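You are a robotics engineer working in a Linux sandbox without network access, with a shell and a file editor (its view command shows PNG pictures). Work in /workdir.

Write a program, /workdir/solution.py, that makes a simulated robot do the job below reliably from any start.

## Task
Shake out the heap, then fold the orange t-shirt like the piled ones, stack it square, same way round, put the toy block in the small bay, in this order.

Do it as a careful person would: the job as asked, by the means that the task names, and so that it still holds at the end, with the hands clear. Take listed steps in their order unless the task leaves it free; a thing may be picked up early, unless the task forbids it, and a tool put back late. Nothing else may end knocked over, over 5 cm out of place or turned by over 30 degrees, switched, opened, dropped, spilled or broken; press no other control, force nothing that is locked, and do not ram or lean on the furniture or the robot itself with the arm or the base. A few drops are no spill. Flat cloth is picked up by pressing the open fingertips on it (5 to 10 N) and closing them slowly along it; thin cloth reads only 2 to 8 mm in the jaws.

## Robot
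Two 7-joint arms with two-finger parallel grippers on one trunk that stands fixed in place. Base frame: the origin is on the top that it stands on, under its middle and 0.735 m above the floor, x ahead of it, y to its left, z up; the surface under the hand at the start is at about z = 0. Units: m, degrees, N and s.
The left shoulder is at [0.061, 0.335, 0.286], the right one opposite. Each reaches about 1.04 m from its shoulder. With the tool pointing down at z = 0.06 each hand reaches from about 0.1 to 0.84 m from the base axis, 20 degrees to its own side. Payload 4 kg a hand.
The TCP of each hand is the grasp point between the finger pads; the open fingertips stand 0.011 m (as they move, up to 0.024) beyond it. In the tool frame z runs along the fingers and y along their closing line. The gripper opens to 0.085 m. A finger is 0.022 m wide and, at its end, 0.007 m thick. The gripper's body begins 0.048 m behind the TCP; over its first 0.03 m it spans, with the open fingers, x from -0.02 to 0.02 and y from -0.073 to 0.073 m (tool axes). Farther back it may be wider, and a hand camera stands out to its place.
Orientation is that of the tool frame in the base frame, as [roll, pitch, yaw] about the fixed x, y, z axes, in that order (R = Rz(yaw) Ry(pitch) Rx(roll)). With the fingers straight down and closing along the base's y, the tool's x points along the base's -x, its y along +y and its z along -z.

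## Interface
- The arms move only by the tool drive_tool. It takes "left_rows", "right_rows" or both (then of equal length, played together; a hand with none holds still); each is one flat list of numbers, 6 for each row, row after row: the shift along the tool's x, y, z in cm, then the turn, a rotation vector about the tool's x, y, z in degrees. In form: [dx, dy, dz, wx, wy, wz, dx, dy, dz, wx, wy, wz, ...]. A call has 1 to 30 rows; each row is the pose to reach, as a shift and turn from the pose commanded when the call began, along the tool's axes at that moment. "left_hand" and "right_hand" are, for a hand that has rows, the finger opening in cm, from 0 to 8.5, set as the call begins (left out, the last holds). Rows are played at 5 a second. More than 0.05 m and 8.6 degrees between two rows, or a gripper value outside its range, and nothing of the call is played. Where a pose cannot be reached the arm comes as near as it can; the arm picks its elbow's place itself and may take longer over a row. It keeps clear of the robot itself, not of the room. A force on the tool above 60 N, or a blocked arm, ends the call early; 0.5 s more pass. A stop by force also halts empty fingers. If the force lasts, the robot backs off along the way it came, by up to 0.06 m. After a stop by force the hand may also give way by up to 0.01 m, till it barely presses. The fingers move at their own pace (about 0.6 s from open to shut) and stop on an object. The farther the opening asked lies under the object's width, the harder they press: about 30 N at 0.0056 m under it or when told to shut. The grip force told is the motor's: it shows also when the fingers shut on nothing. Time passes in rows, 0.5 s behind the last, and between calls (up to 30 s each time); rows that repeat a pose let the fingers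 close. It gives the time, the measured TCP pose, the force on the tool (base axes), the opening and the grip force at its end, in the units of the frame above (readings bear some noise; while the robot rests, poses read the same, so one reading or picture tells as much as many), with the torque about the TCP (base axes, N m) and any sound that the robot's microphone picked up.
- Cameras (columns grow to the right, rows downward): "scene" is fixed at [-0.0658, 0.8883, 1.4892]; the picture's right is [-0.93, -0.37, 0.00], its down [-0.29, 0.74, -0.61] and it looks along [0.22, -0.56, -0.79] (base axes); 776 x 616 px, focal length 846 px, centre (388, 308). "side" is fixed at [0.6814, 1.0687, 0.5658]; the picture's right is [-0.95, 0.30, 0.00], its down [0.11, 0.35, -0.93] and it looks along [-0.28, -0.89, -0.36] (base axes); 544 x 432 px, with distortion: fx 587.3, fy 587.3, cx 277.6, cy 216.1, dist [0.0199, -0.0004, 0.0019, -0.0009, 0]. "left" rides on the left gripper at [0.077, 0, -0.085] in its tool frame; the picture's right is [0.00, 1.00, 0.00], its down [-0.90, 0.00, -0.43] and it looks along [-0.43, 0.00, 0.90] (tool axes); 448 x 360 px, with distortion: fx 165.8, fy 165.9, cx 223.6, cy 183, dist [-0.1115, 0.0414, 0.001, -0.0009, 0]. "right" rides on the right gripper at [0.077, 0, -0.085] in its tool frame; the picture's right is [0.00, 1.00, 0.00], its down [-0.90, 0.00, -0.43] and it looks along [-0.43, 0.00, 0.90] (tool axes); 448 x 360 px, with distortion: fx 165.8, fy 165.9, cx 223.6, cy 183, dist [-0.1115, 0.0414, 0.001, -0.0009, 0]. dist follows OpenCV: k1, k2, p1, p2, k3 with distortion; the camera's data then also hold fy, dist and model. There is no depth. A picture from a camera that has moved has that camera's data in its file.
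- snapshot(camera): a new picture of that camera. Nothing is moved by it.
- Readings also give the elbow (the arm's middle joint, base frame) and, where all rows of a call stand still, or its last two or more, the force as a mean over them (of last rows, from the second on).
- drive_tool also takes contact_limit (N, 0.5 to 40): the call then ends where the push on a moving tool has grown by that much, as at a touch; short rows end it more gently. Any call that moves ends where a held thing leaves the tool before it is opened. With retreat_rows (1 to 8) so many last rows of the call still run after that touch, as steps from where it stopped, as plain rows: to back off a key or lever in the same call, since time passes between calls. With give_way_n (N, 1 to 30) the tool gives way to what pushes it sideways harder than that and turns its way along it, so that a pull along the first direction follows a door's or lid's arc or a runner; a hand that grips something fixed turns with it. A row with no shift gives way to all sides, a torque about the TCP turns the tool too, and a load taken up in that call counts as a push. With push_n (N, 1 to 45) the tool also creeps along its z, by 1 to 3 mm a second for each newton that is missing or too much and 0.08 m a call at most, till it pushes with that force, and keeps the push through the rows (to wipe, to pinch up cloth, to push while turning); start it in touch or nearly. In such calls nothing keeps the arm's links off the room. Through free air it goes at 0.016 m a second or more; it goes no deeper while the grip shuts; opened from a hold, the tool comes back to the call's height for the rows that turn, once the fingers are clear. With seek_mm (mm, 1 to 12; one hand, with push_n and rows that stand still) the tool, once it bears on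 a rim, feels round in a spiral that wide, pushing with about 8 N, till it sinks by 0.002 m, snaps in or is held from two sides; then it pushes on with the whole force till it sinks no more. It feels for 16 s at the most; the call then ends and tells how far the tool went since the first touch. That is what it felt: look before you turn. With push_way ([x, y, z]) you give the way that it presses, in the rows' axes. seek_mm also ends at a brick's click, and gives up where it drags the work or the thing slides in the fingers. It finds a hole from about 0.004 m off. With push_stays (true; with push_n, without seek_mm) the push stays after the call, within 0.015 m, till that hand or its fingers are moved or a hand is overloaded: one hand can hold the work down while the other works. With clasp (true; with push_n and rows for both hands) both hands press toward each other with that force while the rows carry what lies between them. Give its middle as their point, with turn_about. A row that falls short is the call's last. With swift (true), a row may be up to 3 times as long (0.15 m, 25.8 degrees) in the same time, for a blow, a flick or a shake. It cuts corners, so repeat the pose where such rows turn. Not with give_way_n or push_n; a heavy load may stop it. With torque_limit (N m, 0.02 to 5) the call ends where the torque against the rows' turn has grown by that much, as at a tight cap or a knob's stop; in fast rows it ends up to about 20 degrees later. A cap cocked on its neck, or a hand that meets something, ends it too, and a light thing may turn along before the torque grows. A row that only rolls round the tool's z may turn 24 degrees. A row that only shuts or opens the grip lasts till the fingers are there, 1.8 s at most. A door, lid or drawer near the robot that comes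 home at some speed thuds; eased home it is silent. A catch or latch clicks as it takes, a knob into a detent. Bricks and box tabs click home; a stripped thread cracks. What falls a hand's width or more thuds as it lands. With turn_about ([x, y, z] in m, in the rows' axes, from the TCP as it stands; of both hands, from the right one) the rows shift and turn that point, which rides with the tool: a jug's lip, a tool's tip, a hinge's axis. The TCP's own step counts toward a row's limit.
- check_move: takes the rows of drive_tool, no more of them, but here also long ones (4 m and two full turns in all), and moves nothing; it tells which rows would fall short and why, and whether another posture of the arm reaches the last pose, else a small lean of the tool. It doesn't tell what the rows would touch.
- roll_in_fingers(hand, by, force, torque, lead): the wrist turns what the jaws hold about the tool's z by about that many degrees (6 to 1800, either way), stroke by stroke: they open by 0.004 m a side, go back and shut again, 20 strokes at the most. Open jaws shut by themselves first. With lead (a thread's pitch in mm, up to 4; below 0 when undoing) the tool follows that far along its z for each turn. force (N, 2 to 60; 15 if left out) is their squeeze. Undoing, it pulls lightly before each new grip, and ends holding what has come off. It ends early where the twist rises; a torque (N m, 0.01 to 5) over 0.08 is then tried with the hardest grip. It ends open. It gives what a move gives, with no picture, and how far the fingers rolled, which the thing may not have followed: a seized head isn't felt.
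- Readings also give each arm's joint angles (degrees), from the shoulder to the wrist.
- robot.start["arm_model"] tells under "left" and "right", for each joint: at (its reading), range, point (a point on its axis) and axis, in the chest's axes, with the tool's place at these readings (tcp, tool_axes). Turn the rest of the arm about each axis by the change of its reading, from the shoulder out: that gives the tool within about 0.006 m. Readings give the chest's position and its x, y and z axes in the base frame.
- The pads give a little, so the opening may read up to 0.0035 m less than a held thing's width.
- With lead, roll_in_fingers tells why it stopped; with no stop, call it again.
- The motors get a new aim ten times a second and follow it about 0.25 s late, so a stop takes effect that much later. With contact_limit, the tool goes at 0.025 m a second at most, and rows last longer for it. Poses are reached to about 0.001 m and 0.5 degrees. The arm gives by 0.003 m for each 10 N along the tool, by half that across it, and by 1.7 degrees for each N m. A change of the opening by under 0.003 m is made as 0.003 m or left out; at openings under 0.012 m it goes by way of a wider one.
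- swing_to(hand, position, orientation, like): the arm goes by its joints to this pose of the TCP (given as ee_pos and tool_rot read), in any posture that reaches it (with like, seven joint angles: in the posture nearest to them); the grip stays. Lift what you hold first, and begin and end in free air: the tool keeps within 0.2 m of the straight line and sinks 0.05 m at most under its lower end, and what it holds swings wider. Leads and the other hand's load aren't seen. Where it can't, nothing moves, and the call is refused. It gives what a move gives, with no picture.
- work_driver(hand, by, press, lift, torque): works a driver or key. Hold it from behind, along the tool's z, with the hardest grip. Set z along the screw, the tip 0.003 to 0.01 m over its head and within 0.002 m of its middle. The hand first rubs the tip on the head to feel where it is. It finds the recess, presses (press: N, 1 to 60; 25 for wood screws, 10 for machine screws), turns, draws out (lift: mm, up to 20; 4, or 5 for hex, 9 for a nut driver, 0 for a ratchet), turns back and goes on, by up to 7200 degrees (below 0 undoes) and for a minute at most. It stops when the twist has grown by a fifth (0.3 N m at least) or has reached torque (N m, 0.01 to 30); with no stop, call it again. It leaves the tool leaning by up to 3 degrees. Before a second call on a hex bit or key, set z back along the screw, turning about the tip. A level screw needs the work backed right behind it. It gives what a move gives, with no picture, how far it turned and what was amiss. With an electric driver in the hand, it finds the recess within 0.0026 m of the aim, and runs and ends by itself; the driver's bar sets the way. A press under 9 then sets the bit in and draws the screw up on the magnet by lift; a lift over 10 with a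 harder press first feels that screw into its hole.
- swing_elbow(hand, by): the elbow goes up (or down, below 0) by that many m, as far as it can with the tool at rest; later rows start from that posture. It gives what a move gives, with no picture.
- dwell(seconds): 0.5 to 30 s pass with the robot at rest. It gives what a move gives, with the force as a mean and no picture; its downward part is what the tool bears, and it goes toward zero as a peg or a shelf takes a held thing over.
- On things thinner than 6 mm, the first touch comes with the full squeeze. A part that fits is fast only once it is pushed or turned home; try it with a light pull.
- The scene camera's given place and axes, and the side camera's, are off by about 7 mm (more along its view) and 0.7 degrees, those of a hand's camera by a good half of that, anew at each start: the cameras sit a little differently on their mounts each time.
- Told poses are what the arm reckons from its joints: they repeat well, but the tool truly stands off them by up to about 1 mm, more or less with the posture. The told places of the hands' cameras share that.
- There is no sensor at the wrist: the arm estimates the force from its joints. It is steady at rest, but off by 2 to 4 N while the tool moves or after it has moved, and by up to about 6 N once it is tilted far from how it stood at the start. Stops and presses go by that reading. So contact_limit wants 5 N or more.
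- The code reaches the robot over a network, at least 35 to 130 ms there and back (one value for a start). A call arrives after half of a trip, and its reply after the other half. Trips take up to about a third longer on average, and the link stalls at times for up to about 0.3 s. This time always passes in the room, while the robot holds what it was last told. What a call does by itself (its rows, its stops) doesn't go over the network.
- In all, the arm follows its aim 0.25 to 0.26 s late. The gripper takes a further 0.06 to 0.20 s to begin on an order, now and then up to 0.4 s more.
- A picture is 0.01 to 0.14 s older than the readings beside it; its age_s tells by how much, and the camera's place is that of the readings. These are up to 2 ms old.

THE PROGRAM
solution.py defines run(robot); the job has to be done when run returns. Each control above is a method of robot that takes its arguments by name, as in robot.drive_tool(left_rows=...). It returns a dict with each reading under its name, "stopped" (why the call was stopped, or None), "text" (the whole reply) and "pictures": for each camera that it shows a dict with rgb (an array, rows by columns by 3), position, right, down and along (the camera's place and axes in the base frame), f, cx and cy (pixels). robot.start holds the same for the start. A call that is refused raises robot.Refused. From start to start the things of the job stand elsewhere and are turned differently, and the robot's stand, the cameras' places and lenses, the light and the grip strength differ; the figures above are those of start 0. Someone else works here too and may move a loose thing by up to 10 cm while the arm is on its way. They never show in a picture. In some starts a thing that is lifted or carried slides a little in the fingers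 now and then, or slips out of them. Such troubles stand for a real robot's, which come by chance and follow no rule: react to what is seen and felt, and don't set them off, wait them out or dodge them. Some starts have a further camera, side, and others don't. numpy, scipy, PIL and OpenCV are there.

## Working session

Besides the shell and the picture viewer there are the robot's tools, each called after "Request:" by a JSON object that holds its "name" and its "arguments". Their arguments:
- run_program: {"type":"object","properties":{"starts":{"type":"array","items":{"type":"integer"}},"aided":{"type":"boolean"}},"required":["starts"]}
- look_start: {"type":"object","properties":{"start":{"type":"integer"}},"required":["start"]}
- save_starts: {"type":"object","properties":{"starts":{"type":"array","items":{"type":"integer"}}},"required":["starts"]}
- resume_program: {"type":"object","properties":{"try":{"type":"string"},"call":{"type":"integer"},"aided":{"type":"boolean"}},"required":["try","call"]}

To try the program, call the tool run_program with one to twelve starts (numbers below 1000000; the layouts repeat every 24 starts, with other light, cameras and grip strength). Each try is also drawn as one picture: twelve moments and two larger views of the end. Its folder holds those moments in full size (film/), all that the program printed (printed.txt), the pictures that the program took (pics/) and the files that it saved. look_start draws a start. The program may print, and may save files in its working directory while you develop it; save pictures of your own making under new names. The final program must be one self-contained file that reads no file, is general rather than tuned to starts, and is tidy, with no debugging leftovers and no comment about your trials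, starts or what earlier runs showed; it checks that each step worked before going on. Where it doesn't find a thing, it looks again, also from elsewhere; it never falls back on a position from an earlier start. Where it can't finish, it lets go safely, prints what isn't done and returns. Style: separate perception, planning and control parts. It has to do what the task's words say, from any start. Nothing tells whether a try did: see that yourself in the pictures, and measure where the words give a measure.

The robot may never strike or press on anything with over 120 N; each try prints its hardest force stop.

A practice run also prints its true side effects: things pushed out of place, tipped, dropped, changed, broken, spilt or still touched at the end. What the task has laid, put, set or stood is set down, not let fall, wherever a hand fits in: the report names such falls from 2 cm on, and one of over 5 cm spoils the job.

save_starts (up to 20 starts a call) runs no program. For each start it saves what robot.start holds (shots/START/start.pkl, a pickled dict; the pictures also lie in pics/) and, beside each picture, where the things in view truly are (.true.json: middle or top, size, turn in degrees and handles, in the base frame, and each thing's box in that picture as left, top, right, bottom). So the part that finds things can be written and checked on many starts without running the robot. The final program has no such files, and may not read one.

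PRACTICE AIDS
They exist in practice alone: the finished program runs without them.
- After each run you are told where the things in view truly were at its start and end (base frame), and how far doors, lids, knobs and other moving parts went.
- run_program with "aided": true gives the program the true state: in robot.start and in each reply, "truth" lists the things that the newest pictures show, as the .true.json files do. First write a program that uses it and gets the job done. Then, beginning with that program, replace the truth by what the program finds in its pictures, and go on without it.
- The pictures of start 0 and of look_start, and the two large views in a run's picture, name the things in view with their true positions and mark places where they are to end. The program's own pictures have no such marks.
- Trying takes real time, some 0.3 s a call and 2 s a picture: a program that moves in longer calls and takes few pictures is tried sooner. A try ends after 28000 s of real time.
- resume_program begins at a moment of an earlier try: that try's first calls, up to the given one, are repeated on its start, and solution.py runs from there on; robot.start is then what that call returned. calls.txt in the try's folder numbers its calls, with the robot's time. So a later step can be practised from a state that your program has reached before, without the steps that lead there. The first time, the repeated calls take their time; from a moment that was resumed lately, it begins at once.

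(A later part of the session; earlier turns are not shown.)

```bash
cd /workdir && cat src/c_plan.py
```

```text
# ---------------------------------------------------------------- planning

# A pose is (x, y, z, heading, lean x, lean y): the lowest point of the shut fingertips, the side
# that the hand's camera is on, and how far the fingers point off the vertical in x and y.
SHOULDER = {"left": np.array([0.061, 0.335, 0.286]), "right": np.array([0.061, -0.335, 0.286])}
UPPER_ARM, FOREARM, WRIST_TO_TIP, TCP_TO_TIP = 0.4208, 0.3143, 0.3335, 0.024
HAND_BALLS = np.array([(0, 0, -0.01, 0.022), (0, 0, -0.048, 0.028), (0, 0.043, -0.085, 0.022), (0, -0.043, -0.085, 0.022),
                       (0, 0, -0.105, 0.05), (0, 0, -0.165, 0.045), (0, 0, -0.225, 0.045), (0, 0, -0.28, 0.047),
                       (0.085, 0, -0.122, 0.028), (0.06, 0, -0.185, 0.04), (0, 0, -WRIST_TO_TIP, 0.058)])
RADII = np.r_[HAND_BALLS[:, 3], 0.045, 0.045, 0.045, 0.06, 0.047, 0.047, 0.047, 0.047]
BERTH = (RADII + 0.015 * (np.arange(len(RADII)) >= len(HAND_BALLS) - 1)).astype(np.float32)
SWAY = 0.035 * np.r_[np.zeros(len(HAND_BALLS)), 0.25, 0.5, 0.75, 1, 0.8, 0.6, 0.4, 0.2]
STAND_BALLS = np.array([(0, 0, 0.03, 0.06), (0, 0.04, 0.08, 0.05), (0, -0.04, 0.08, 0.05)]
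                       + [(0, 0, z, 0.035) for z in np.arange(0.15, 0.8, 0.07)]
                       + [(0.061, y, z, 0.065) for y in (0.335, -0.335) for z in (0.03, 0.11, 0.2, 0.29)])
SHELF_DEPTH, SHELF_UNDERSIDE, POLE_RADIUS = 0.185, 0.42, 0.06
BLOCK_GRIP, BLOCK_HOVER, BAY_FLOOR, BAY_INSET = 0.016, 0.13, 0.005, 0.041
LOOKOUTS = ((0.4, 0.05), (0.33, 0.3), (0.36, -0.18), (0.25, 0.12))
LEANS = np.array(list(itertools.product(range(-60, 61, 10), repeat=2)), float)
LEANS = LEANS[np.linalg.norm(LEANS, axis=1) <= 66]

Way = namedtuple("Way", "place z heading lean firm", defaults=((0, 0), (0, 0)))
Way.__doc__ = "A pose to pass, the lean it would like, and how firm that wish is across and along the closing line."
Beat = namedtuple("Beat", "ways grip pace hands", defaults=(None, 0.045, HANDS))
Beat.__doc__ = "Ways by hand, the finger opening set as it begins, the length of a row, and the hands at work."
SWIFT, FEEL, PRESS = 0.14, 0.008, -0.002
LEVEL, RIGID, MOST_STRAIN = (0, 40), (200, 200), 80
HANG_WIDTH = 0.45


def tool_axes(poses):
    flat = poses.reshape(-1, 6)
    yaw = np.radians(flat[:, 3])
    upright = np.zeros((len(flat), 3, 3))
    upright[:, 0, 0], upright[:, 1, 0] = np.cos(yaw), np.sin(yaw)
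    upright[:, 0, 1], upright[:, 1, 1], upright[:, 2, 2] = np.sin(yaw), -np.cos(yaw), -1
    lean = Rotation.from_rotvec(np.c_[flat[:, 5], -flat[:, 4], np.zeros(len(flat))], degrees=True)
    return (lean.as_matrix() @ upright).reshape(poses.shape[:-1] + (3, 3))


def fingertip(poses, axes):
    lift = 0.011 * abs(axes[..., 2, 0]) + 0.004 * abs(axes[..., 2, 1])
    return poses[..., :3] + lift[..., None] * (0, 0, 1)


def normalised(vectors):
    return vectors / np.maximum(np.linalg.norm(vectors, axis=-1, keepdims=True), 1e-9)


def elbow_up_joints(hand, tcp, axes, heading):
    """The arm's seven joint angles for a pose of its tool, with the elbow as high as it goes."""
    reach = tcp - (WRIST_TO_TIP - TCP_TO_TIP) * axes[:, 2] - SHOULDER[hand]
    span = min(np.linalg.norm(reach), UPPER_ARM + FOREARM - 1e-3)
    slope, inner, elbow = np.degrees(np.arccos([
        normalised(reach)[2], (UPPER_ARM ** 2 + span ** 2 - FOREARM ** 2) / (2 * UPPER_ARM * span),
        (span ** 2 - UPPER_ARM ** 2 - FOREARM ** 2) / (2 * UPPER_ARM * FOREARM)]))
    forearm = Rotation.from_euler("ZY", [heading_of(reach), slope - inner + elbow], degrees=True)
    roll, pitch, spin = (forearm.inv() * Rotation.from_matrix(axes)).as_euler("ZYZ", degrees=True)
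    if abs(roll) > 90:
        roll, pitch, spin = wrap(roll + 180), -pitch, spin + 180
    side, wound = SIDE[hand], heading_of(reach) - heading
    spin = wound + wrap(spin + 180 - wound)
    return np.array([-side * heading_of(reach), slope - inner, 0, elbow, side * roll, pitch, side * spin])


def gaps(balls, radii, others, other_radii):
    """The least distance between two sets of balls."""
    squares = ((balls ** 2).sum(-1)[..., :, None] + (others ** 2).sum(-1)[..., None, :]
               - 2 * balls @ np.swapaxes(others, -1, -2))
    return (np.sqrt(np.maximum(squares, 0)) - (radii[:, None] + other_radii)).min((-1, -2))


def penalty(shortfall):
    return (np.maximum(shortfall, 0) / 0.005) ** 2


class Room:
    """What the arms keep clear of: the back wall with its shelf, the side wall, the stand and loose things."""

    def __init__(self, wall, reached):
        self.wall, self.things = wall, {}
        self.side_wall = wall.local(SHOULDER["right"])[1] - 0.09
        self.widen(reached, 0.1)

    def widen(self, points, spare):
        """The side wall is at least this far beyond things that stand in the room."""
        self.side_wall = min(self.side_wall, self.wall.local(points)[..., 1].min() - spare)

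    def note(self, name, box, height):
        """Fill a thing of this height with balls."""
        counts = [max(1, round(size / 0.06)) for size in (box.length, box.width)]
        self.things[name] = [(*box.at((i + 0.5) / counts[0] * box.length - box.length / 2,
                                      (k + 0.5) / counts[1] * box.width - box.width / 2), height - 0.028, 0.035)
                             for i in range(counts[0]) for k in range(counts[1])]

    def forget(self, *names):
        self.things = {name: balls for name, balls in self.things.items() if name not in names}

    def posture(self, hand, poses):
        """The balls that fill the arm in these poses, elbow up, and how hard each pose is to take."""
        axes = tool_axes(poses)
        grip = fingertip(poses, axes)[..., None, :] + HAND_BALLS[:, :3] @ np.swapaxes(axes, -1, -2)
        shoulder, wrist = SHOULDER[hand], grip[..., -1, :]
        span = np.linalg.norm(wrist - shoulder, axis=-1)
        toward = normalised(wrist - shoulder)
        held = np.clip(span, 0.243, UPPER_ARM + FOREARM - 1e-3)[..., None]
        along = (UPPER_ARM ** 2 - FOREARM ** 2 + held ** 2) / (2 * held)
        across = normalised(np.cross((0, 0, 1), toward))
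        elbow = shoulder + along * toward + np.sqrt(UPPER_ARM ** 2 - along ** 2) * np.cross(toward, across)
        links = [wrist + (elbow - wrist) * t for t in (0.25, 0.5, 0.75, 1)]
        links += [elbow + (shoulder - elbow) * t for t in (0.2, 0.4, 0.6, 0.8)]
        balls = np.concatenate([grip, np.stack(links, -2)], -2).astype(np.float32)

        forearm = normalised(wrist - elbow)
        bend = np.degrees(np.arccos(np.clip((forearm * axes[..., 2]).sum(-1), -1, 1)))
        hinge = np.cross(forearm, axes[..., 2])
        forward = (hinge * across).sum(-1)
        hinge = hinge * np.sign(forward)[..., None] + 0.1 * across
        roll = np.degrees(np.arctan2(abs((hinge * axes[..., 0]).sum(-1)), -(hinge * axes[..., 1]).sum(-1)))
        bearing = np.degrees(np.arctan2(toward[..., 1], toward[..., 0]))
        wound = abs(poses[..., 3] - bearing)
        overhead = ((elbow - shoulder) * np.cross(across, (0, 0, 1))).sum(-1)
        strain = (penalty(span - 0.712) + penalty(0.275 - span) + penalty((bend - 108) / 500)
                  + penalty((roll - 160) / 2000) + penalty((wound - 170) / 2000)
                  + penalty((0.05 - overhead) / 15) + penalty((15 - bend) / 1000) + penalty((0.05 - forward) / 12))

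        ahead, left = np.moveaxis(self.wall.local(balls), -1, 0)
        sway = abs(across[..., :2] @ self.wall.axes[0]) * np.maximum(1, (wound - 155) / 12)
        ahead, height = ahead + sway[..., None] * SWAY, balls[..., 2]
        shelf = np.hypot(np.maximum(-SHELF_DEPTH - ahead, 0), np.maximum(SHELF_UNDERSIDE - height, 0))
        strain += 2 * penalty((0.015 + RADII - shelf).max(-1)) + penalty((ahead + RADII + 0.035).max(-1))
        strain += 2 * penalty((self.side_wall + RADII - left).max(-1))
        strain += penalty((0.015 + RADII - height)[..., 2:].max(-1))
        strain += penalty((POLE_RADIUS + RADII - np.linalg.norm(balls[..., :2], axis=-1))[..., len(HAND_BALLS):].max(-1))
        fixed = np.vstack([STAND_BALLS, *self.things.values()]).astype(np.float32)
        count = len(HAND_BALLS)
        return balls, strain + penalty(0.012 - gaps(balls[..., :count, :], RADII[:count], fixed[:, :3], fixed[:, 3]))


def cheapest_chain(costs, leans):
    """One lean for each way, so that their costs and the changes between them add up to the least."""
    total, back = costs[0], []
    for before, after, cost in zip(leans, leans[1:], costs[1:]):
        change = (before ** 2).sum(1)[:, None] + (after ** 2).sum(1) - 2 * before @ after.T
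        steps = total[:, None] + change / 22 ** 2 + np.maximum(change - 28 ** 2, 0) / 10
        back.append(steps.argmin(0))
        total = steps.min(0) + cost
    chain = [total.argmin()]
    for choice in reversed(back):
        chain.append(choice[chain[-1]])
    return np.array(chain[::-1]), total.min()


def choose_leans(room, ways, start=None):
    """Poses for both hands' lists of ways, with their cost and the worst strain on the way."""
    poses, balls, strain, wish = {}, {}, {}, {}
    for hand in HANDS:
        wanted = np.array([(*way.place, way.z, way.heading, *way.lean) for way in ways[hand]])
        poses[hand] = np.repeat(wanted[:, None], len(LEANS), 1)
        poses[hand][..., 4:] += LEANS @ np.array([Frame((0, 0), way.heading).axes for way in ways[hand]])
        balls[hand], strain[hand] = room.posture(hand, poses[hand])
        wish[hand] = (LEANS ** 2).sum(1) / 35 ** 2 + np.array([way.firm for way in ways[hand]]) @ (LEANS.T / 10) ** 2
        if start:
            wish[hand][0] += ((poses[hand][0, :, 4:] - start[hand][4:]) ** 2).sum(1) / 22 ** 2
    every, results = np.arange(len(ways["left"])), []
    for first, second in (HANDS, HANDS[::-1]):
        chain = {first: cheapest_chain(strain[first] + wish[first], poses[first][..., 4:])[0]}
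        own = {}
        for hand, other in ((second, first), (first, second), (second, first)):
            near = penalty(0.02 - gaps(balls[hand], BERTH, balls[other][every, chain[other]][:, None], BERTH))
            chain[hand], total = cheapest_chain(strain[hand] + wish[hand] + near, poses[hand][..., 4:])
            meeting = near[every, chain[hand]]
            own[hand] = total - meeting.sum()
        worst = (meeting + sum(strain[hand][every, chain[hand]] for hand in HANDS)).max()
        results.append((sum(own.values()) + meeting.sum(), worst,
                        {hand: poses[hand][every, chain[hand]] for hand in HANDS}))
        if meeting.sum() == 0:
            break
    return min(results, key=lambda result: result[0])


def subdivided(beats, start):
    """The beats, cut so short that the arms are clear between them if they are clear at each."""
    last = {hand: Way(pose[:2], pose[2], pose[3], pose[4:]) for hand, pose in start.items()}
    for beat in beats:
        ways, hands = {**last, **beat.ways}, tuple(beat.ways)
        ends = {hand: [np.r_[way.place, way.z, way.heading, way.lean] for way in (last[hand], ways[hand])]
                for hand in HANDS}
        length = max(max(np.linalg.norm((b - a)[:3]) / 0.09, abs(b - a)[3] / 40) for a, b in ends.values())
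        count = 1 if beat.pace == SWIFT else max(1, math.ceil(length))
        for k in range(1, count):
            between = {hand: a + (b - a) * k / count for hand, (a, b) in ends.items()}
            yield Beat({hand: Way(p[:2], p[2], p[3], p[4:], min(last[hand].firm, ways[hand].firm))
                        for hand, p in between.items()}, beat.grip if k == 1 else None, beat.pace, hands)
        yield Beat(ways, beat.grip if count == 1 else None, beat.pace, hands)
        last = ways


def plan_motions(room, choices, start, equals):
    """Of several lists of beats, those that are clear, the best first, with a pose in the place of each way.

    The choices come in groups of so many equals, and each group is a makeshift for the one before it.
    """
    results = []
    for rank, beats in enumerate(choices):
        beats = list(subdivided(beats, start))
        cost, worst, poses = choose_leans(room, {hand: [beat.ways[hand] for beat in beats] for hand in HANDS}, start)
        motion = [beat._replace(ways={hand: poses[hand][k] for hand in HANDS}) for k, beat in enumerate(beats)]
        results.append((cost + 2 * (rank % equals) + 25 * (rank // equals) ** 2, worst, motion))
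    results.sort(key=lambda result: result[0])
    return [motion for _, worst, motion in results if worst < min(results[0][1] + 15, MOST_STRAIN)]


def both(make, grip=None, pace=0.045):
    """A beat whose ways differ only by the side, +1 for the left hand and -1 for the right."""
    return Beat({hand: make(SIDE[hand]) for hand in HANDS}, grip, pace)


def pinch(ways, opening, hover=0.07):
    """Come down on the cloth with open fingers and shut them."""
    def above(rise):
        return {hand: way._replace(z=way.z + rise, firm=LEVEL if rise < 0.02 else (0, 0)) for hand, way in ways.items()}
    return [Beat(above(hover), opening), Beat(above(0.025)), Beat(above(0.007)), Beat(above(0)), Beat(above(0), 0)]


def overview(middle, heading):
    """Both cameras over a place, each on its own side."""
    return [[both(lambda s: Way(frame.at(0, s * 0.115), height, frame.heading + 90 * s, -8 * s * frame.axes[1]), 0.02)]
            for height in (0.33, 0.28) for frame in (Frame(middle, heading), Frame(middle, 0.4 * heading))]


def camera_over(hand, place, heading, height):
    """One camera straight above a place, with its hand to one side or the other."""
    return [[Beat({hand: Way(place - 0.077 * unit(turn), height, turn, firm=(3, 0))}, 0.02)]
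            for turn in (heading + 90 * SIDE[hand], heading - 90 * SIDE[hand])]


def either_way_round(left, right):
    """Headings for both hands, and the same grips with one hand or the other turned half round."""
    return [dict(zip(HANDS, pair)) for pair in ((left, right), (left - 180, right), (left, right + 180))]


def shake_out(corners, laid):
    """Take the heap by its sleeves, stretch and shake it, and draw it out on the table, chest down."""
    across = heading_of(corners["left"] - corners["right"]) + 2
    outward = unit(across - 47)

    def beats(flips):
        ways = {hand: Way(Frame(corners[hand], across).at(ahead, left), PRESS, across + turn + flips[hand], lean * unit(across + turn))
                for hand, (ahead, left, turn, lean, _) in TUNE["heap"].items()}
        beside = {hand: way._replace(place=way.place + 0.03 * SIDE[hand] * outward) for hand, way in ways.items()}
        return ([Beat({hand: way._replace(z=z) for hand, way in beside.items()}) for z in (0.14, 0.065)]
                + pinch(ways, 0.038, hover=0.045) + [Beat({hand: way._replace(z=0.05) for hand, way in ways.items()})]
                + hang_and_lay(laid, {hand: TUNE["heap"][hand][4] + flips[hand] for hand in HANDS}))
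    return [beats(flips) for flips in either_way_round(0, 0)[:2]]


def shake_again(sleeves, laid, tray):
    """Take a shirt that lies badly by its cuffs, or farther in where the tray is near, and shake and lay it anew."""
< truncated lines 261-269 >
...]) for hand in HANDS}
        return (pinch(ways, 0.05) + [Beat({hand: way._replace(z=0.05) for hand, way in ways.items()})]
                + hang_and_lay(laid, turns, half))
    return [beats(turns) for turns in either_way_round(90, -90)]


def hang_and_lay(laid, turns, taut=HANG_WIDTH / 2):
    frame = Frame(laid.at(-0.125, 0.03), laid.heading + 4)

    def held(ahead, z, lean, half=taut, grip=None, pace=0.045):
        return Beat({hand: Way(frame.at(ahead, SIDE[hand] * half), z, frame.heading + turns[hand], lean * frame.axes[0])
                     for hand in HANDS}, grip, pace)
    shake = [(-0.03, 0.43), (-0.1, 0.35), (-0.03, 0.43), (-0.08, 0.36), (0.0, 0.35),
             (0.06, 0.335), (0.11, 0.32), (0.14, 0.305), (0.14, 0.305)]
    return ([held(0.0, 0.18, 15, half=0.17), held(-0.07, 0.38, 15)]
            + [held(ahead, z, 20, pace=SWIFT) for ahead, z in shake]
            + [held(-0.12, 0.036, 5), held(-0.16, 0.011, 0), held(-0.16, 0.012, 0, grip=0.04), held(-0.16, 0.013, 0),
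               held(-0.16, 0.010, 0, half=taut + 0.04), held(-0.16, 0.07, 0, half=taut + 0.04)])


def arc(start, end, z_start, z_end, rise, count=6):
    """Places and heights on a half ellipse."""
    turns = np.linspace(0, math.pi, count + 1)[1:]
    return [(start + (end - start) * (1 - math.cos(turn)) / 2,
             z_start + (z_end - z_start) * turn / math.pi + rise * math.sin(turn)) for turn in turns]


def turn_over(grips, ends, headings, press, land, rise, stroke, tilt=0, end_lean=15, opening=0.035, end_headings=None):
    """Pinch an edge at the grips, swing it over to the ends, and stroke it flat while letting go."""
    onward = normalised(sum(ends[hand] - grips[hand] for hand in grips))
    beats = pinch({hand: Way(grips[hand], press, headings[hand], tilt * onward) for hand in grips}, opening)
    paths = {hand: arc(grips[hand], ends[hand], press + 0.006, land, rise[hand]) for hand in grips}
    turns = {hand: np.linspace(headings[hand], (end_headings or headings)[hand], 6) for hand in grips}
    for k, lean in enumerate(np.linspace(tilt + 5, -end_lean, 6)):
        beats.append(Beat({hand: Way(*paths[hand][k], turns[hand][k], lean * onward) for hand in grips}))
    for k, (length, lift) in enumerate(stroke):
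        beats.append(Beat({hand: Way(ends[hand] + length * onward, land + lift, turns[hand][-1], -end_lean * onward,
                                     (0, 0.5 if lift < 0.02 else 0)) for hand in grips}, 0.02 if k == 0 else None, 0.03))
    return beats


FOLD_WIDTH, DRAWN, SHOULDER_LINE = 0.165, 0.045, 0.384
SHIRT_RIM = ((0.02, 0), (0.02, 0.08), (0.02, 0.16), (-0.07, 0.18), (-0.14, 0.16), (-0.21, 0.2), (-0.3, 0.25),
             (-0.355, 0.255), (-0.42, 0.16), (-0.465, 0.115), (-0.475, 0.06), (-0.46, 0))
HANDS_RIM = ((-0.22, 0.27), (-0.26, 0.28), (-0.3, 0.3), (-0.265, -0.26))
STROKE = ((0, 0), (0.002, 0), (0.026, 0.004), (0.036, 0.05))
TUNE = dict(heap={"left": (-0.012, -0.002, 0, -15, 125), "right": (0.007, -0.022, -114, 20, -90)},
            flap=(0.005, {"left": 0.009, "right": 0.009}, 0.028), creases={1: (0.090, 0.078), -1: (0.089, 0.075)}, side_slack=0.016,
            side_stroke=((0, 0), (0.002, 0), (0.015, 0.014), (0.02, 0.05)), half_over=0.006,
            carry_land=0.010, carry_lean=15, carry_stroke=((0, 0), (0.002, 0), (0.02, 0.012), (0.03, 0.05)))


def crosswise(heading, ease):
    """Headings with which the fingers close along a heading, with the hand that turns farthest eased by so much."""
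    eased = "left" if heading > 0 else "right"
    return {hand: heading + SIDE[hand] * (90 - ease * (hand == eased)) for hand in HANDS}


def open_collar(shirt, seams):
    """Turn back the shoulders, which lie folded over onto the shirt's back, and draw the shirt smooth."""
    press, insets, opening = TUNE["flap"]
    grips = {hand: seams[hand] - insets[hand] * shirt.axes[0] for hand in HANDS}
    ends = {hand: shirt.at(insets[hand] - SHOULDER_LINE - DRAWN, SHOULDER_GRIP * SIDE[hand]) for hand in HANDS}
    rise = {hand: 0.3 * np.linalg.norm(ends[hand] - grips[hand]) for hand in HANDS}
    return [turn_over(grips, ends, headings, press, 0.005, rise, STROKE, 0, 10, opening)
            for headings in either_way_round(shirt.heading + 90, shirt.heading - 90)]


def close_collar(sleeves):
    """Fold the shoulders over onto the back, so that they hang on that side when the cuffs are lifted."""
    places = {hand: (sleeves.back(SHOULDER_GRIP * SIDE[hand]), SHOULDER_GRIP * SIDE[hand]) for hand in HANDS}
    grips = {hand: sleeves.frame.at(ahead + 0.009, left) for hand, (ahead, left) in places.items()}
    ends = {hand: sleeves.frame.at(0.08, left) for hand, (_, left) in places.items()}
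    return [turn_over(grips, ends, headings, PRESS, 0.01, dict.fromkeys(HANDS, 0.06), STROKE)
            for headings in either_way_round(sleeves.frame.heading + 90, sleeves.frame.heading - 90)]


def in_turns(beats, first, second, aside):
    """The same turning over, but the second hand waits with its cloth lifted till the first is done and aside."""
    together, rest = beats[:7], beats[7:]
    return (together + [beat._replace(ways={first: beat.ways[first]}) for beat in rest] + [Beat({first: aside})]
            + [beat._replace(ways={second: beat.ways[second]}) for beat in rest])


def fold_side(shirt, sign, waist, hem, cuff):
    """Fold one side with its sleeve over the back. Either hand may take the hem; where the arms would meet
    they take turns, and a cuff that lies too near something is taken farther in."""
    start, end = (shirt.at(ahead, waist + sign * (kept - BODY_WIDTH / 2)) for ahead, kept in zip((0, -0.33), TUNE["creases"][sign]))
    crease = Frame(start, heading_of(start - end))

    def beats(inset, taking_turns, hands, turn):
        def by_hand(pair):
            return dict(zip(hands, pair))
        corners = crease.local([shirt.at(*hem), shirt.at(cuff[0], cuff[1] - sign * inset)])
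        grips = [crease.at(ahead, left - sign * 0.004) for ahead, left in corners]
        ends = [crease.at(ahead, sign * min(TUNE["side_slack"] - sign * left, sign * left)) for ahead, left in corners]
        plan = turn_over(by_hand(grips), by_hand(ends), by_hand((shirt.heading, shirt.heading + turn)),
                         PRESS, 0.009, by_hand(0.62 * abs(corners[:, 1])), TUNE["side_stroke"], end_lean=20)
        aside = Way(shirt.at(-0.25, 0.35 * SIDE[hands[0]]), 0.2, shirt.heading)
        return in_turns(plan, *hands, aside) if taking_turns else plan
    return [beats(*manner, hands, turn) for manner in ((0, False), (0, True), (0.045, False))
            for hands in (HANDS, HANDS[::-1]) for turn in (0, -25, 25)]


def tuck_in(room, shirt, sign, corner):
    """Fold back, with either hand, a single corner that still sticks out."""
    ahead, overhang = corner[0], sign * corner[1] - FOLD_WIDTH / 2
    grip, end = (shirt.at(ahead, sign * (FOLD_WIDTH / 2 + reach)) for reach in (overhang - 0.004, 0.01 - overhang))
    return [beats for hand in HANDS for beats in with_other_aside(room, hand, [turn_over(
        {hand: grip}, {hand: end}, {hand: shirt.heading}, PRESS, 0.012, {hand: 0.62 * overhang}, TUNE["side_stroke"])])]


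def fold_in_half(strip, shoulders):
    """Bring the shoulders of the strip over onto its hem."""
    grips = {hand: strip.at(ahead + 0.009, left) for hand, (ahead, left) in shoulders.items()}
    ends = {hand: strip.at(strip.length / 2 + TUNE["half_over"] - 0.016, left) for hand, (_, left) in shoulders.items()}
    return [turn_over(grips, ends, crosswise(strip.heading, first), PRESS + 0.001, 0.014, dict.fromkeys(HANDS, 0.14), STROKE,
                      tilt=7, end_headings=crosswise(strip.heading, last)) for first, last in ((0, 0), (20, -15), (20, 0), (40, 0))]


def stack(packet, corners, pile, base):
    """Take the folded shirt by its fold, carry it hanging and draw it out on the pile."""
    hang, land = packet.length - 0.005, PILE_TOP + TUNE["carry_land"]
    goal = Frame(pile.at(0.002, 0.004), pile.heading)

    def beats(headings):
        def held(frame, ahead, z, lean, grip=None, pace=0.04, firm=(0, 0)):
            return Beat({hand: Way(frame.at(corners[hand][0] + 0.008 + ahead, corners[hand][1]), z,
                                   headings[hand] + wrap(frame.heading - packet.heading), lean * frame.axes[0], firm)
                         for hand in HANDS}, grip, pace)
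        plan = pinch(held(packet, 0, base + 0.003, 12).ways, 0.04)
        plan += [held(packet, 0.01, base + 0.04, 8), held(packet, 0.3 * hang, base + 0.55 * hang, 5),
                 held(packet, 0.7 * hang, base + hang, 0), held(packet, 0.7 * hang, PILE_TOP + hang + 0.04, 0),
                 held(goal, hang + 0.02, PILE_TOP + hang + 0.04, -10), held(goal, hang + 0.03, PILE_TOP + hang - 0.01, -10)]
        plan += [held(goal, ahead * hang, land + up * hang, TUNE["carry_lean"] * (1 - up), pace=0.03, firm=(0, 0.5 * (up < 0.2)))
                 for ahead, up in ((0.9, 0.8), (0.6, 0.62), (0.35, 0.38), (0.14, 0.16), (0.04, 0.04))]
        return plan + [held(goal, 0.012 - length, land + lift, TUNE["carry_lean"], 0.025 if k == 0 else None, 0.03,
                            (0, 1 if lift < 0.02 else 0)) for k, (length, lift) in enumerate(TUNE["carry_stroke"])]
    return [beats(crosswise(packet.heading, ease)) for ease in (0, 20, 40)]


def bearing(hand, place):
    return heading_of(place - SHOULDER[hand][:2])


def short_of(place, heading, lean, distance):
    """The place and height that lie this far back along a leaning hand."""
    return place - distance * math.sin(math.radians(lean)) * unit(heading), distance * math.cos(math.radians(lean))


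def block_hold(room, hand, places):
    """The cost, lean and headings of the easiest hold on the block that suits its start and its goal."""
    holds = []
    for lean in (0, -12, 12, -24, 24, -36, 36):
        cost, headings = (lean / 20) ** 2, []
        for place, approach in zip(places, (BLOCK_HOVER, 0)):
            turns = wrap(place.heading - bearing(hand, place.origin) + np.arange(0, 360, 90))
            poses = np.array([[(*point, BLOCK_GRIP + z, heading, *lean * unit(heading)) for point, z in (
                (place.origin, 0), (place.origin, 0.06), short_of(place.origin, heading, lean, approach))]
                for heading in turns + bearing(hand, place.origin)])
            costs = room.posture(hand, poses)[1].sum(1) + (turns / 120) ** 2
            cost += costs.min()
            headings.append(poses[costs.argmin(), 0, 3])
        holds.append((cost, lean, headings))
    return min(holds)


def move_block(hand, block, route, floor, lean, headings):
    """Stand over the block, pick it up, carry it low along a route and set it down on a floor at its end."""
    def held(place, z, heading, grip=None, pace=0.04, firm=RIGID):
        return Beat({hand: Way(place, BLOCK_GRIP + z, heading, lean * unit(heading), firm)}, grip, pace)
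    first, last = headings
    return ([held(*short_of(block.origin, first, lean, BLOCK_HOVER), first, 0.075),
             held(*short_of(block.origin, first, lean, 0.05), first),
             held(block.origin, 0, first, pace=FEEL), held(block.origin, 0, first, 0), held(block.origin, 0.025, first),
             held(block.origin, 0.04, first, firm=(0, 0))]
            + [held(place, 0.04, last, firm=(0, 0)) for place in route]
            + [held(route[-1], 0.035, last), held(route[-1], floor - 0.002, last, pace=FEEL),
               held(route[-1], floor, last, 0.054), held(route[-1], floor + 0.001, last), held(route[-1], 0.07, last)])


def with_other_aside(room, hand, choices):
    """The same motions of one hand, after the other has gone to one of the places where it can wait."""
    other = HANDS[hand == "left"]
    across = max(room.wall.local(SHOULDER[other])[1] + 0.2 * SIDE[other], room.side_wall + 0.08)
    return [[Beat({other: Way(room.wall.at(ahead, across), 0.26, room.wall.heading)})] + beats
            for ahead in (-0.42, -0.3) for beats in choices]


def key_cost(room, choices):
    """The cost of the easiest of these motions, judged by a few of its beats."""
    costs = []
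    for beats in choices:
        keys = [beat for k, beat in enumerate(beats[:0:-1]) if beat.grip is not None or k % 2 == 0][::-1]
        costs.append(choose_leans(room, {hand: [beat.ways[hand] for beat in keys] for hand in HANDS})[0])
    return min(costs)


def choose_work_place(room, clearance):
    """Where to lay the shirt: on bare table, and where the two arms get through every fold with ease."""
    rim = np.array([(ahead, s * left) for s in (1, -1) for ahead, left in SHIRT_RIM] + list(HANDS_RIM))
    inside = np.array([(ahead, left) for ahead in np.arange(-0.42, 0, 0.04) for left in np.arange(-0.24, 0.25, 0.04)
                       if abs(left) < np.interp(-ahead, *(np.array(SHIRT_RIM[2:-1]) * (-1, 1)).T)])

    def crowding(laid):
        outer, inner = (clearance[TABLE_GRID.index(laid.origin + points @ laid.axes)] for points in (rim, inside))
        return (np.maximum(0.04 - outer, 0) ** 2).sum() / 0.006 ** 2 + 100 * ((outer == 0).sum() + (inner < 0.008).sum())

    def effort(laid):
        shirt = Frame(laid.at(-DRAWN), laid.heading)
        strip, packet = (Box(shirt.at(middle), shirt.heading, length, FOLD_WIDTH) for middle, length in ((-0.2, 0.4), (-0.09, 0.2)))
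        seams = {hand: laid.at(-0.195, 0.02 + SHOULDER_GRIP * SIDE[hand]) for hand in HANDS}
        steps = [[hang_and_lay(laid, turns) for turns in either_way_round(*(TUNE["heap"][hand][4] for hand in HANDS))[:2]],
                 open_collar(laid, seams),
                 fold_in_half(strip, {hand: (-0.2, 0.06 * SIDE[hand]) for hand in HANDS}),
                 [beats[:8] for beats in stack(packet, {hand: (-0.1, 0.064 * SIDE[hand]) for hand in HANDS}, packet, 0)]]
        steps += [fold_side(shirt, sign, sign * BODY_WIDTH / 2, (-0.022, sign * BODY_WIDTH / 2), (-0.315, sign * 0.245))[:6:3]
                  for sign in (1, -1)]
        return crowding(laid) + sum(key_cost(room, choices) for choices in steps)

    def shirt_at(place):
        return Frame(Frame(place[:2], place[2]).at(0.21), place[2])
    places = np.array(list(itertools.product(np.arange(0.28, 0.57, 0.02), np.arange(-0.2, 0.45, 0.02), range(-30, 61, 6))))
    crowded = np.array([crowding(shirt_at(place)) for place in places])
    tried = []
    for k in np.argsort(crowded + np.abs(places - (0.44, 0, 20)) @ (10, 3, 0.02)):
        if len(tried) == 45:
            break
        if all(np.linalg.norm((places[k] - place) / (0.05, 0.06, 14)) > 1 for _, place in tried):
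            tried.append((effort(shirt_at(places[k])), places[k]))
    cost, place = min(tried, key=lambda item: item[0])
    for step in np.vstack([np.diag((0.02, 0.025, 6)), -np.diag((0.02, 0.025, 6))] * 2):
        cost, place = min((cost, place), (effort(shirt_at(place + step)), place + step), key=lambda item: item[0])
    return shirt_at(place)
```

```bash
cd /workdir && cat src/d_ctl.py src/e_job.py
```

```text
# ----------------------------------------------------------------- control

def distance(places, axes, place, axis):
    """How far poses lie from one pose, with ten degrees counting as 12 mm."""
    turns = Rotation.from_matrix(axis.T @ axes).magnitude()
    return np.hypot(np.linalg.norm(places - place, axis=1), 0.07 * turns)


class Arms:
    """Plays planned motions on the robot and keeps its latest readings."""

    ROWS_A_CALL, SPARE_CALLS = 10, 8
    FIRM_HOLD, THICKEST_CLOTH, DRIFT = 0.00175, 0.014, 0.05

    def __init__(self, robot):
        self.robot, self.reading = robot, robot.start
        self.pose, self.aim, self.holding = {}, {}, ()
        for hand in HANDS:
            heading = bearing(hand, self.measured(hand)[0][:2]) - SIDE[hand] * self.joints(hand)[6]
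            self.pose[hand] = np.array([0, 0, 0, heading, 0, 0])
        self.adopt_measured()
        self.offsets = {hand: mount_offset(View(robot.start["pictures"][hand], self.opening(hand)), *self.measured(hand))
                        for hand in HANDS}

    def measured(self, hand):
        return (np.array(self.reading[hand + "_ee_pos"], float),
                Rotation.from_euler("xyz", self.reading[hand + "_tool_rot"], degrees=True).as_matrix())

    def joints(self, hand):
        return self.reading[hand + "_joint angles"]

    def opening(self, hand):
        return self.reading[hand + "_grip_width"]

    def view(self, camera, reply=None):
        picture = (reply or self.robot.snapshot(camera=camera))["pictures"][camera]
        return View(picture, self.opening(camera), self.offsets[camera]) if camera in HANDS else View(picture)

    def adopt_measured(self, hands=HANDS):
        """Go on from where the hands really are."""
        for hand in hands:
            tcp, axes = self.aim[hand] = self.measured(hand)
            lean = normalised(axes[:2, 2]) * math.degrees(math.acos(min(1, -axes[2, 2])))
            pose = np.r_[tcp + TCP_TO_TIP * axes[:, 2], self.pose[hand][3], lean]
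            turn = tool_axes(pose).T @ axes
            pose[3] -= heading_of(turn[:2, 0])
            pose[2] -= fingertip(pose, axes)[2] - pose[2]
            self.pose[hand] = pose

    def raise_elbows(self, untangle=False):
        """The plans count on the elbows being up; on their own they drift sideways, and a wrist may flip over."""
        for hand in HANDS:
            tcp, axes = self.aim[hand]
            usual = np.clip(elbow_up_joints(hand, tcp, axes, self.pose[hand][3]), -172, 172)
            drift = Frame(SHOULDER[hand], -SIDE[hand] * usual[0]).local(self.reading[hand + "_elbow"])[1]
            tangled = abs(usual - self.joints(hand)).max() > 70
            if (untangle and tangled) or (abs(drift) > self.DRIFT and not tangled and self.pose[hand][2] > 0.035):
                with contextlib.suppress(self.robot.Refused):
                    self.reading = self.robot.swing_to(hand=hand, position=tcp.tolist(), like=usual.tolist(),
                                                       orientation=Rotation.from_matrix(axes).as_euler("xyz", degrees=True).tolist())
            elif abs(drift) > 2 * self.DRIFT and self.pose[hand][2] > 0.035:
                with contextlib.suppress(self.robot.Refused):
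                    self.reading = self.robot.swing_elbow(hand=hand, by=0.2)
                    self.aim[hand] = self.measured(hand)

    def encode(self, rows):
        """Pairs of poses as the robot's rows, and as each tool's places and axes."""
        arguments, aims = {}, {}
        for hand in HANDS:
            poses = np.array([row[hand] for row in rows])
            axes = tool_axes(poses)
            tcp = fingertip(poses, axes) - TCP_TO_TIP * axes[:, :, 2]
            origin, frame = self.aim[hand]
            turns = Rotation.from_matrix(frame.T @ axes).as_rotvec(degrees=True)
            arguments[hand + "_rows"] = np.c_[100 * (tcp - origin) @ frame, turns].round(4).ravel().tolist()
            aims[hand] = tcp, axes
        return arguments, aims

    def can_follow(self, motion):
        """Whether the robot, by its own reckoning, gets through a motion from where it stands."""
        keys = np.unique(np.linspace(0, len(motion) - 1, 30).round().astype(int))
        with contextlib.suppress(self.robot.Refused):
            return "short by" not in self.robot.check_move(**self.encode([motion[k].ways for k in keys])[0])["text"]
        return False

    def drive(self, rows, **options):
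        """Pass these pairs of poses in one call. Returns how many lie behind: an arm may balk on the way."""
        arguments, aims = self.encode(rows)
        self.reading = self.robot.drive_tool(**arguments, **options)
        misses = np.max([distance(*aims[hand], *self.measured(hand)) for hand in HANDS], axis=0)
        stopped, astray = self.reading["stopped"], misses[-1] > 0.016
        balked = not stopped and (astray or "short by" in self.reading["text"])
        last = misses.argmin() if balked else len(rows) - 1
        for hand in HANDS:
            self.pose[hand], self.aim[hand] = rows[last][hand], (aims[hand][0][last], aims[hand][1][last])
        if stopped or balked:
            self.adopt_measured()
        if (stopped and (astray or "contact_limit" not in options)) or misses[last] > 0.045:
            raise Setback(stopped or "a hand fell short of its path")
        return last + 1

    def rows(self, motion):
        """The beats, cut into rows that are short enough for the robot."""
        rows, last = [], self.pose
        for beat in motion:
            turn = 24 if beat.pace == SWIFT else 8
            changes = {hand: beat.ways[hand] - last[hand] for hand in HANDS}
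            count = max(max(np.linalg.norm(change[:3]) / beat.pace, np.linalg.norm(change[3:]) * 1.15 / turn)
                        for change in changes.values())
            count = max(1, math.ceil(count - 1e-6))
            rows += [beat._replace(ways={hand: last[hand] + changes[hand] * (k + 1) / count for hand in HANDS})
                     for k in range(count)]
            last = beat.ways
        return rows

    def follow(self, motion, flying, elbows_up, **options):
        """Go through beats of one manner in several calls, watching the elbows and what the hands hold."""
        most = 14 if "swift" in options else self.ROWS_A_CALL
        for _ in range(len(self.rows(motion)) // most + self.SPARE_CALLS):
            if elbows_up and not flying:
                self.raise_elbows()
            rows = self.rows(motion)
            count = math.ceil(len(rows) / math.ceil(len(rows) / most))
            motion = rows[self.drive([row.ways for row in rows[:count]], **options):]
            flying = "swift" in options
            if self.empty(self.holding):
                raise Setback("what was held has slipped out of the fingers")
            if self.reading["stopped"] or not motion:
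                return
        raise Setback("an arm cannot follow its path")

    def set_grip(self, hands, opening, sink=0.0):
        row = {hand: self.pose[hand] - (0, 0, sink * (hand in hands), 0, 0, 0) for hand in HANDS}
        self.drive([row], **{hand + "_hand": 100 * opening for hand in hands})

    def empty(self, hands):
        return [hand for hand in hands if self.opening(hand) < 0.0005]

    def loose(self, hands):
        return [hand for hand in hands if self.opening(hand) < self.FIRM_HOLD or self.reading[hand + "_gripper_force"] < 1.5]

    def shut(self, hands, opening):
        """Shut the fingers; those that get too little for a firm hold try again a little lower."""
        self.set_grip(hands, 0)
        for _ in range(3):
            missed = self.loose(hands)
            if missed and opening < 0.06:
                self.set_grip(missed, opening, sink=-0.008)
                self.set_grip(missed, opening, sink=0.0095)
                self.set_grip(missed, 0)
        if self.loose(hands):
            raise Setback("the fingers got no firm hold")
        if opening < 0.06 and max(map(self.opening, hands)) > self.THICKEST_CLOTH:
            raise Setback("the fingers have caught something other than cloth")
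        self.holding = hands

    def play(self, motion, elbows_up=True):
        """Go through the beats in runs of the same grip and manner, watching what the hands hold."""
        def manner(beat):
            return {"swift": True} if beat.pace == SWIFT else {"contact_limit": 8} if beat.pace == FEEL else {}
        runs, opening, flying, floor = [], 0, False, {}
        for beat in motion:
            if runs and beat.grip is None and runs[-1][0].grip != 0 and manner(beat) == manner(runs[-1][0]):
                runs[-1].append(beat)
            else:
                runs.append([beat])
        for run in runs:
            options, hands = manner(run[0]), run[0].hands
            if run[0].grip == 0:
                self.shut(hands, opening)
                continue
            if run[0].grip:
                opening, self.holding = run[0].grip, [hand for hand in self.holding if hand not in hands]
                options.update({hand + "_hand": 100 * opening for hand in hands})
            for beat, (hand, height) in itertools.product(run, floor.items()):
                beat.ways[hand][2] = max(beat.ways[hand][2], height)
            self.follow(run, flying, elbows_up, **options)
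            flying = "swift" in options
            floor = {hand: self.pose[hand][2] for hand in hands if self.reading["stopped"]}

    def let_go(self):
        """Set down whatever is still held, open the fingers and lift the hands clear."""
        def shift(heights, **beat):
            poses = {hand: np.r_[pose[:2], heights.get(hand, pose[2]), pose[3:]] for hand, pose in self.pose.items()}
            with contextlib.suppress(Setback, self.robot.Refused):
                self.play([Beat(poses, **beat)])
        held, self.holding = [hand for hand in self.holding if not self.empty([hand])], ()
        if held:
            shift({hand: min(self.pose[hand][2], 0.1) for hand in held})
            shift({hand: min(self.pose[hand][2], BLOCK_GRIP) for hand in held}, pace=FEEL)
        shift({}, grip=max(0.03, *(min(self.opening(hand) + 0.015, 0.08) for hand in HANDS)))
        shift({hand: max(self.pose[hand][2], 0.12) for hand in HANDS})

# --------------------------------------------------------------------- job

class Job:
    """The steps in their order. Each has a check by eye and is repeated while the check fails."""

    def __init__(self, robot):
        self.arms, self.troubles = Arms(robot), (Setback, robot.Refused)
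        self.cameras = list(robot.start["pictures"])
        self.first_views = [self.arms.view(camera, robot.start) for camera in self.cameras]
        self.room = self.views = self.laid = self.place = self.sleeves = self.shirt = self.folded = None
        self.pile = self.tray = self.block = None
        self.on_pile = self.in_bay = False

    def steps(self):
        return [("finding the things", self.is_surveyed, self.survey, 3),
                ("shaking out the shirt", self.is_spread, self.spread, 12),
                ("folding its sides", self.is_narrow, self.fold_side, 5),
                ("folding it in half", self.is_halved, self.fold_in_half, 3),
                ("stacking it", self.is_stacked, self.stack, 3),
                ("putting the block in the small bay", self.is_tidy, self.put_block_away, 9)]

    def persist(self, check, act, tries):
        """Returns why the step is not done, or None."""
        reason = None
        for tries_left in range(tries, -1, -1):
            try:
                if check():
                    return None
                if tries_left:
                    reason = "it does not look right"
                    act()
            except self.troubles as trouble:
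                reason, self.views = str(trouble), None
                self.arms.let_go()
        return reason

    def plan(self, choices, equals):
        motions = plan_motions(self.room, choices, self.arms.pose, equals)
        if not motions:
            raise Setback("the arms have no clear way")
        self.views = None
        return motions

    def move(self, choices):
        self.arms.play(self.plan(choices, len(choices))[0])

    def fold(self, choices, equals=1):
        """Play the first choice that the arms get through in one flow, without stops to raise the elbows."""
        motions = self.plan(choices, equals)
        smooth = next(filter(self.arms.can_follow, motions), None)
        self.arms.play(smooth or motions[0], elbows_up=smooth is None)

    def look(self, frame):
        """Both hands' views from above a place; they stay good until something is moved."""
        if self.views is None:
            self.move(overview(frame.origin, frame.heading))
            self.arms.raise_elbows(untangle=True)
            self.views = {hand: self.arms.view(hand) for hand in HANDS}
        return self.views

    def look_closely(self, hand, frame, height, alone=False):
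        choices = camera_over(hand, frame.origin, frame.heading, height)
        self.move(with_other_aside(self.room, hand, choices) if alone else choices)
        self.arms.raise_elbows(untangle=True)
        return self.arms.view(hand)

    def search(self, name, find, views=()):
        """Find a thing in these views, or else in new ones from other places over the table."""
        thing = find(views)
        for place in LOOKOUTS:
            if thing is None:
                with contextlib.suppress(Setback):
                    self.move(overview(np.array(place), self.room.wall.heading))
                thing = find([self.arms.view(camera) for camera in self.cameras])
        return found(thing, name)

    def search_block(self, views=()):
        return self.search("block", lambda views: find_block(views, self.room.wall, self.tray), views)

    def over_shirt(self, views, heading):
        """The place from which to look down on the shirt, no nearer to the wall than the shelf allows."""
        ahead, left = self.room.wall.local(self.search("shirt", lambda views: spot(views, ORANGE, TABLE_GREY), views))
        return Frame(self.room.wall.at(min(ahead, -0.3), left), heading)

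    def see_shirt(self, height):
        place = self.over_shirt(self.look(self.place).values(), self.place.heading)
        if np.linalg.norm(place.origin - self.place.origin) > 0.1:
            self.place, self.views = place, None
        return cloth_outline(self.look(self.place).values(), self.place.origin, height)

    def see_pile(self, views=()):
        place = None if self.pile is None else self.pile.origin
        for _ in range(3):
            if place is None:
                place = self.search("pile", lambda views: spot(views, TEAL, TRAY_WOOD), views)
            self.room.widen(place, 0.16)
            view = self.look_closely("right", Frame(place, self.room.wall.heading), 0.3)
            pile, place, views = find_pile(view), None, [view]
            if pile:
                self.pile, self.tray = pile, find_tray(view, pile)
                self.room.widen(self.tray.corners(), 0.045)
                return view
        raise Setback("the pile is not in sight")

    def is_surveyed(self):
        return self.laid is not None

    def survey(self):
        self.arms.raise_elbows(untangle=True)
        views, right_hand = self.first_views, self.arms.pose["right"][:2]
        self.room = Room(find_back_wall(views) or Frame((0.75, 0), 0), right_hand)
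        self.place = self.over_shirt(views, self.room.wall.heading)
        views = views + list(self.look(self.place).values())
        cloth = found(find_cloth(self.views.values(), TABLE_GRID, 0.005), "heap")
        self.room = Room(self.search("back wall", find_back_wall, views), right_hand)
        self.block = self.search_block(views)
        views.append(self.see_pile(views))
        self.room.note("block", self.block, BLOCK_SIZE)
        self.room.note("tray", self.tray, TRAY_RIM)
        self.room.note("pile", self.pile, PILE_TOP)
        solids = [self.tray, self.block, Box((0, 0), 0, 0.14, 0.18)] + [Box(SHOULDER[hand], 0, 0.1, 0.1) for hand in HANDS]
        self.laid = choose_work_place(self.room, free_room([view for view in views if view.on_hand], cloth, solids))

    def is_spread(self):
        outline, self.shirt = self.see_shirt(0.004), None
        self.sleeves = Sleeves(outline, self.laid.heading)
        with contextlib.suppress(Setback):
            self.shirt = Spread(outline, self.laid.heading)
        if not (self.shirt and self.sleeves.apart and self.shirt.is_even(self.sleeves, 0.37)):
            return False
        self.place = Frame(self.shirt.frame.at(-0.21), self.shirt.frame.heading)
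        return True

    def spread(self):
        """Do the next thing that the shirt needs to come to lie flat, by how it lies now."""
        if self.sleeves.apart and self.sleeves.shoulders_out:
            self.fold(close_collar(self.sleeves), 3)
            self.sleeves, self.shirt = Sleeves(self.see_shirt(0.004), self.laid.heading), None
        seams = self.shirt and self.shirt.is_even(self.sleeves, 0.24) and find_seams(self.views, self.shirt.top)
        near, self.place = self.place.origin, Frame(self.laid.at(-0.19), self.laid.heading)
        if not self.sleeves.apart:
            self.move(shake_out(find_sleeves(self.views, near, self.room.wall.heading), self.laid))
        elif seams:
            self.fold(open_collar(self.shirt.frame, seams), 3)
        else:
            self.move(shake_again(self.sleeves, self.laid, self.tray))

    def loose_sides(self):
        """The sides on which a hem corner or a cuff still sticks out, each with those corners."""
        sides = [(sign, [corner for corner in (self.shirt.hem_corner(sign), self.shirt.cuff(sign))
                         if sign * corner[1] > FOLD_WIDTH / 2 + 0.035]) for sign in (1, -1)]
        return [(sign, corners) for sign, corners in sides if corners]

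    def is_narrow(self):
        self.shirt = Shape(self.see_shirt(0.006), self.shirt.frame)
        return not self.loose_sides()

    def fold_side(self):
        sign, corners = max(self.loose_sides(), key=lambda side: len(side[1]))
        if len(corners) == 1:
            self.fold(tuck_in(self.room, self.shirt.frame, sign, *corners), 4)
        else:
            waist = sign * max(sign * self.shirt.side(sign, -0.1), BODY_WIDTH / 2 - 0.02)
            self.fold(fold_side(self.shirt.frame, sign, waist, *corners), 6)

    def see_folded(self, outline, heading):
        self.folded = Shape(outline, fitted_box(outline, heading))
        return self.folded.frame

    def back_corners(self, inset):
        """Where to pinch the back end of the folded shirt, near its two sides."""
        sides = {hand: self.folded.side(SIDE[hand], 0.035 - self.folded.frame.length / 2) - SIDE[hand] * inset for hand in HANDS}
        return {hand: (self.folded.back(left), left) for hand, left in sides.items()}

    def is_halved(self):
        return self.see_folded(self.see_shirt(0.012), self.place.heading).length < 0.26

    def fold_in_half(self):
        strip = self.folded.frame
        self.place = Frame(strip.at(0.1), strip.heading)
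        self.fold(fold_in_half(strip, self.back_corners(0.017)), 2)

    def is_stacked(self):
        if not self.on_pile:
            return False
        view = self.look_closely("right", self.pile, 0.3, alone=True)
        self.tray = find_tray(view, self.pile)
        packet = self.see_folded(cloth_outline([view], self.pile.origin, PILE_TOP + 0.012), self.pile.heading)
        return np.linalg.norm(packet.origin - self.pile.origin) < 0.022 and abs(wrap(packet.heading - self.pile.heading)) < 10

    def stack(self):
        if not (self.folded.frame.length < 0.26 if self.on_pile else self.is_halved()):
            raise Setback("the folded shirt has come undone")
        if not self.on_pile:
            self.see_pile()
        self.room.forget("pile")
        self.fold(stack(self.folded.frame, self.back_corners(0.024), self.pile, PILE_TOP * self.on_pile))
        self.on_pile = True
        self.room.note("pile", self.pile, PILE_TOP + 0.025)

    def bay(self):
        return Frame(self.tray.at(self.tray.length / 2 - BAY_INSET), self.tray.heading)

    def is_tidy(self):
        if self.in_bay:
            self.in_bay = block_is_in(self.look_closely("right", self.bay(), 0.2, alone=True), self.bay())
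        return self.in_bay

    def block_stays(self, view, leeway):
        """Whether the block is where it was thought to be; either way it is then known anew."""
        before, self.block = self.block, self.search_block([view])
        return np.linalg.norm(self.block.origin - before.origin) < leeway

    def put_block_away(self):
        self.room.forget("block", "tray")
        bay = self.bay()
        cost, hand = min((block_hold(self.room, hand, [self.block, bay])[0], hand) for hand in HANDS)
        side = np.sign(bay.local(self.block.origin)[1])
        target, route, floor = bay, [bay.at(0, 0.19 * side), bay.origin], BAY_FLOOR
        if cost > 12 and np.linalg.norm(self.block.origin - self.place.origin) > 0.1:
            target, route, floor = self.place, [self.place.origin], 0.0
            hand = min(HANDS, key=lambda hand: block_hold(self.room, hand, [self.block, target])[0])
        above = Frame(self.block.origin, bearing(hand, self.block.origin))
        if not self.block_stays(self.look_closely(hand, above, 0.14, alone=True), 0.04):
            return
        for _ in range(2):
            beats = move_block(hand, self.block, route, floor, *block_hold(self.room, hand, [self.block, target])[1:])
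            self.move(with_other_aside(self.room, hand, [beats[:1]]))
            if self.block_stays(self.arms.view(hand), 0.012):
                self.in_bay = target is bay
                self.move(with_other_aside(self.room, hand, [beats]))
                self.block = target
                return


def found(thing, name):
    if thing is None:
        raise Setback(f"the {name} is not in sight")
    return thing


def run(robot):
    job = Job(robot)
    steps = job.steps()
    for number, (name, check, act, tries) in enumerate(steps):
        reason = job.persist(check, act, tries)
        if reason:
            print(f"Stopped at {name}: {reason}. Not done:", "; ".join(step[0] for step in steps[number:]))
            return
    print("The shirt is folded and stacked, and the block is in the small bay.")
```

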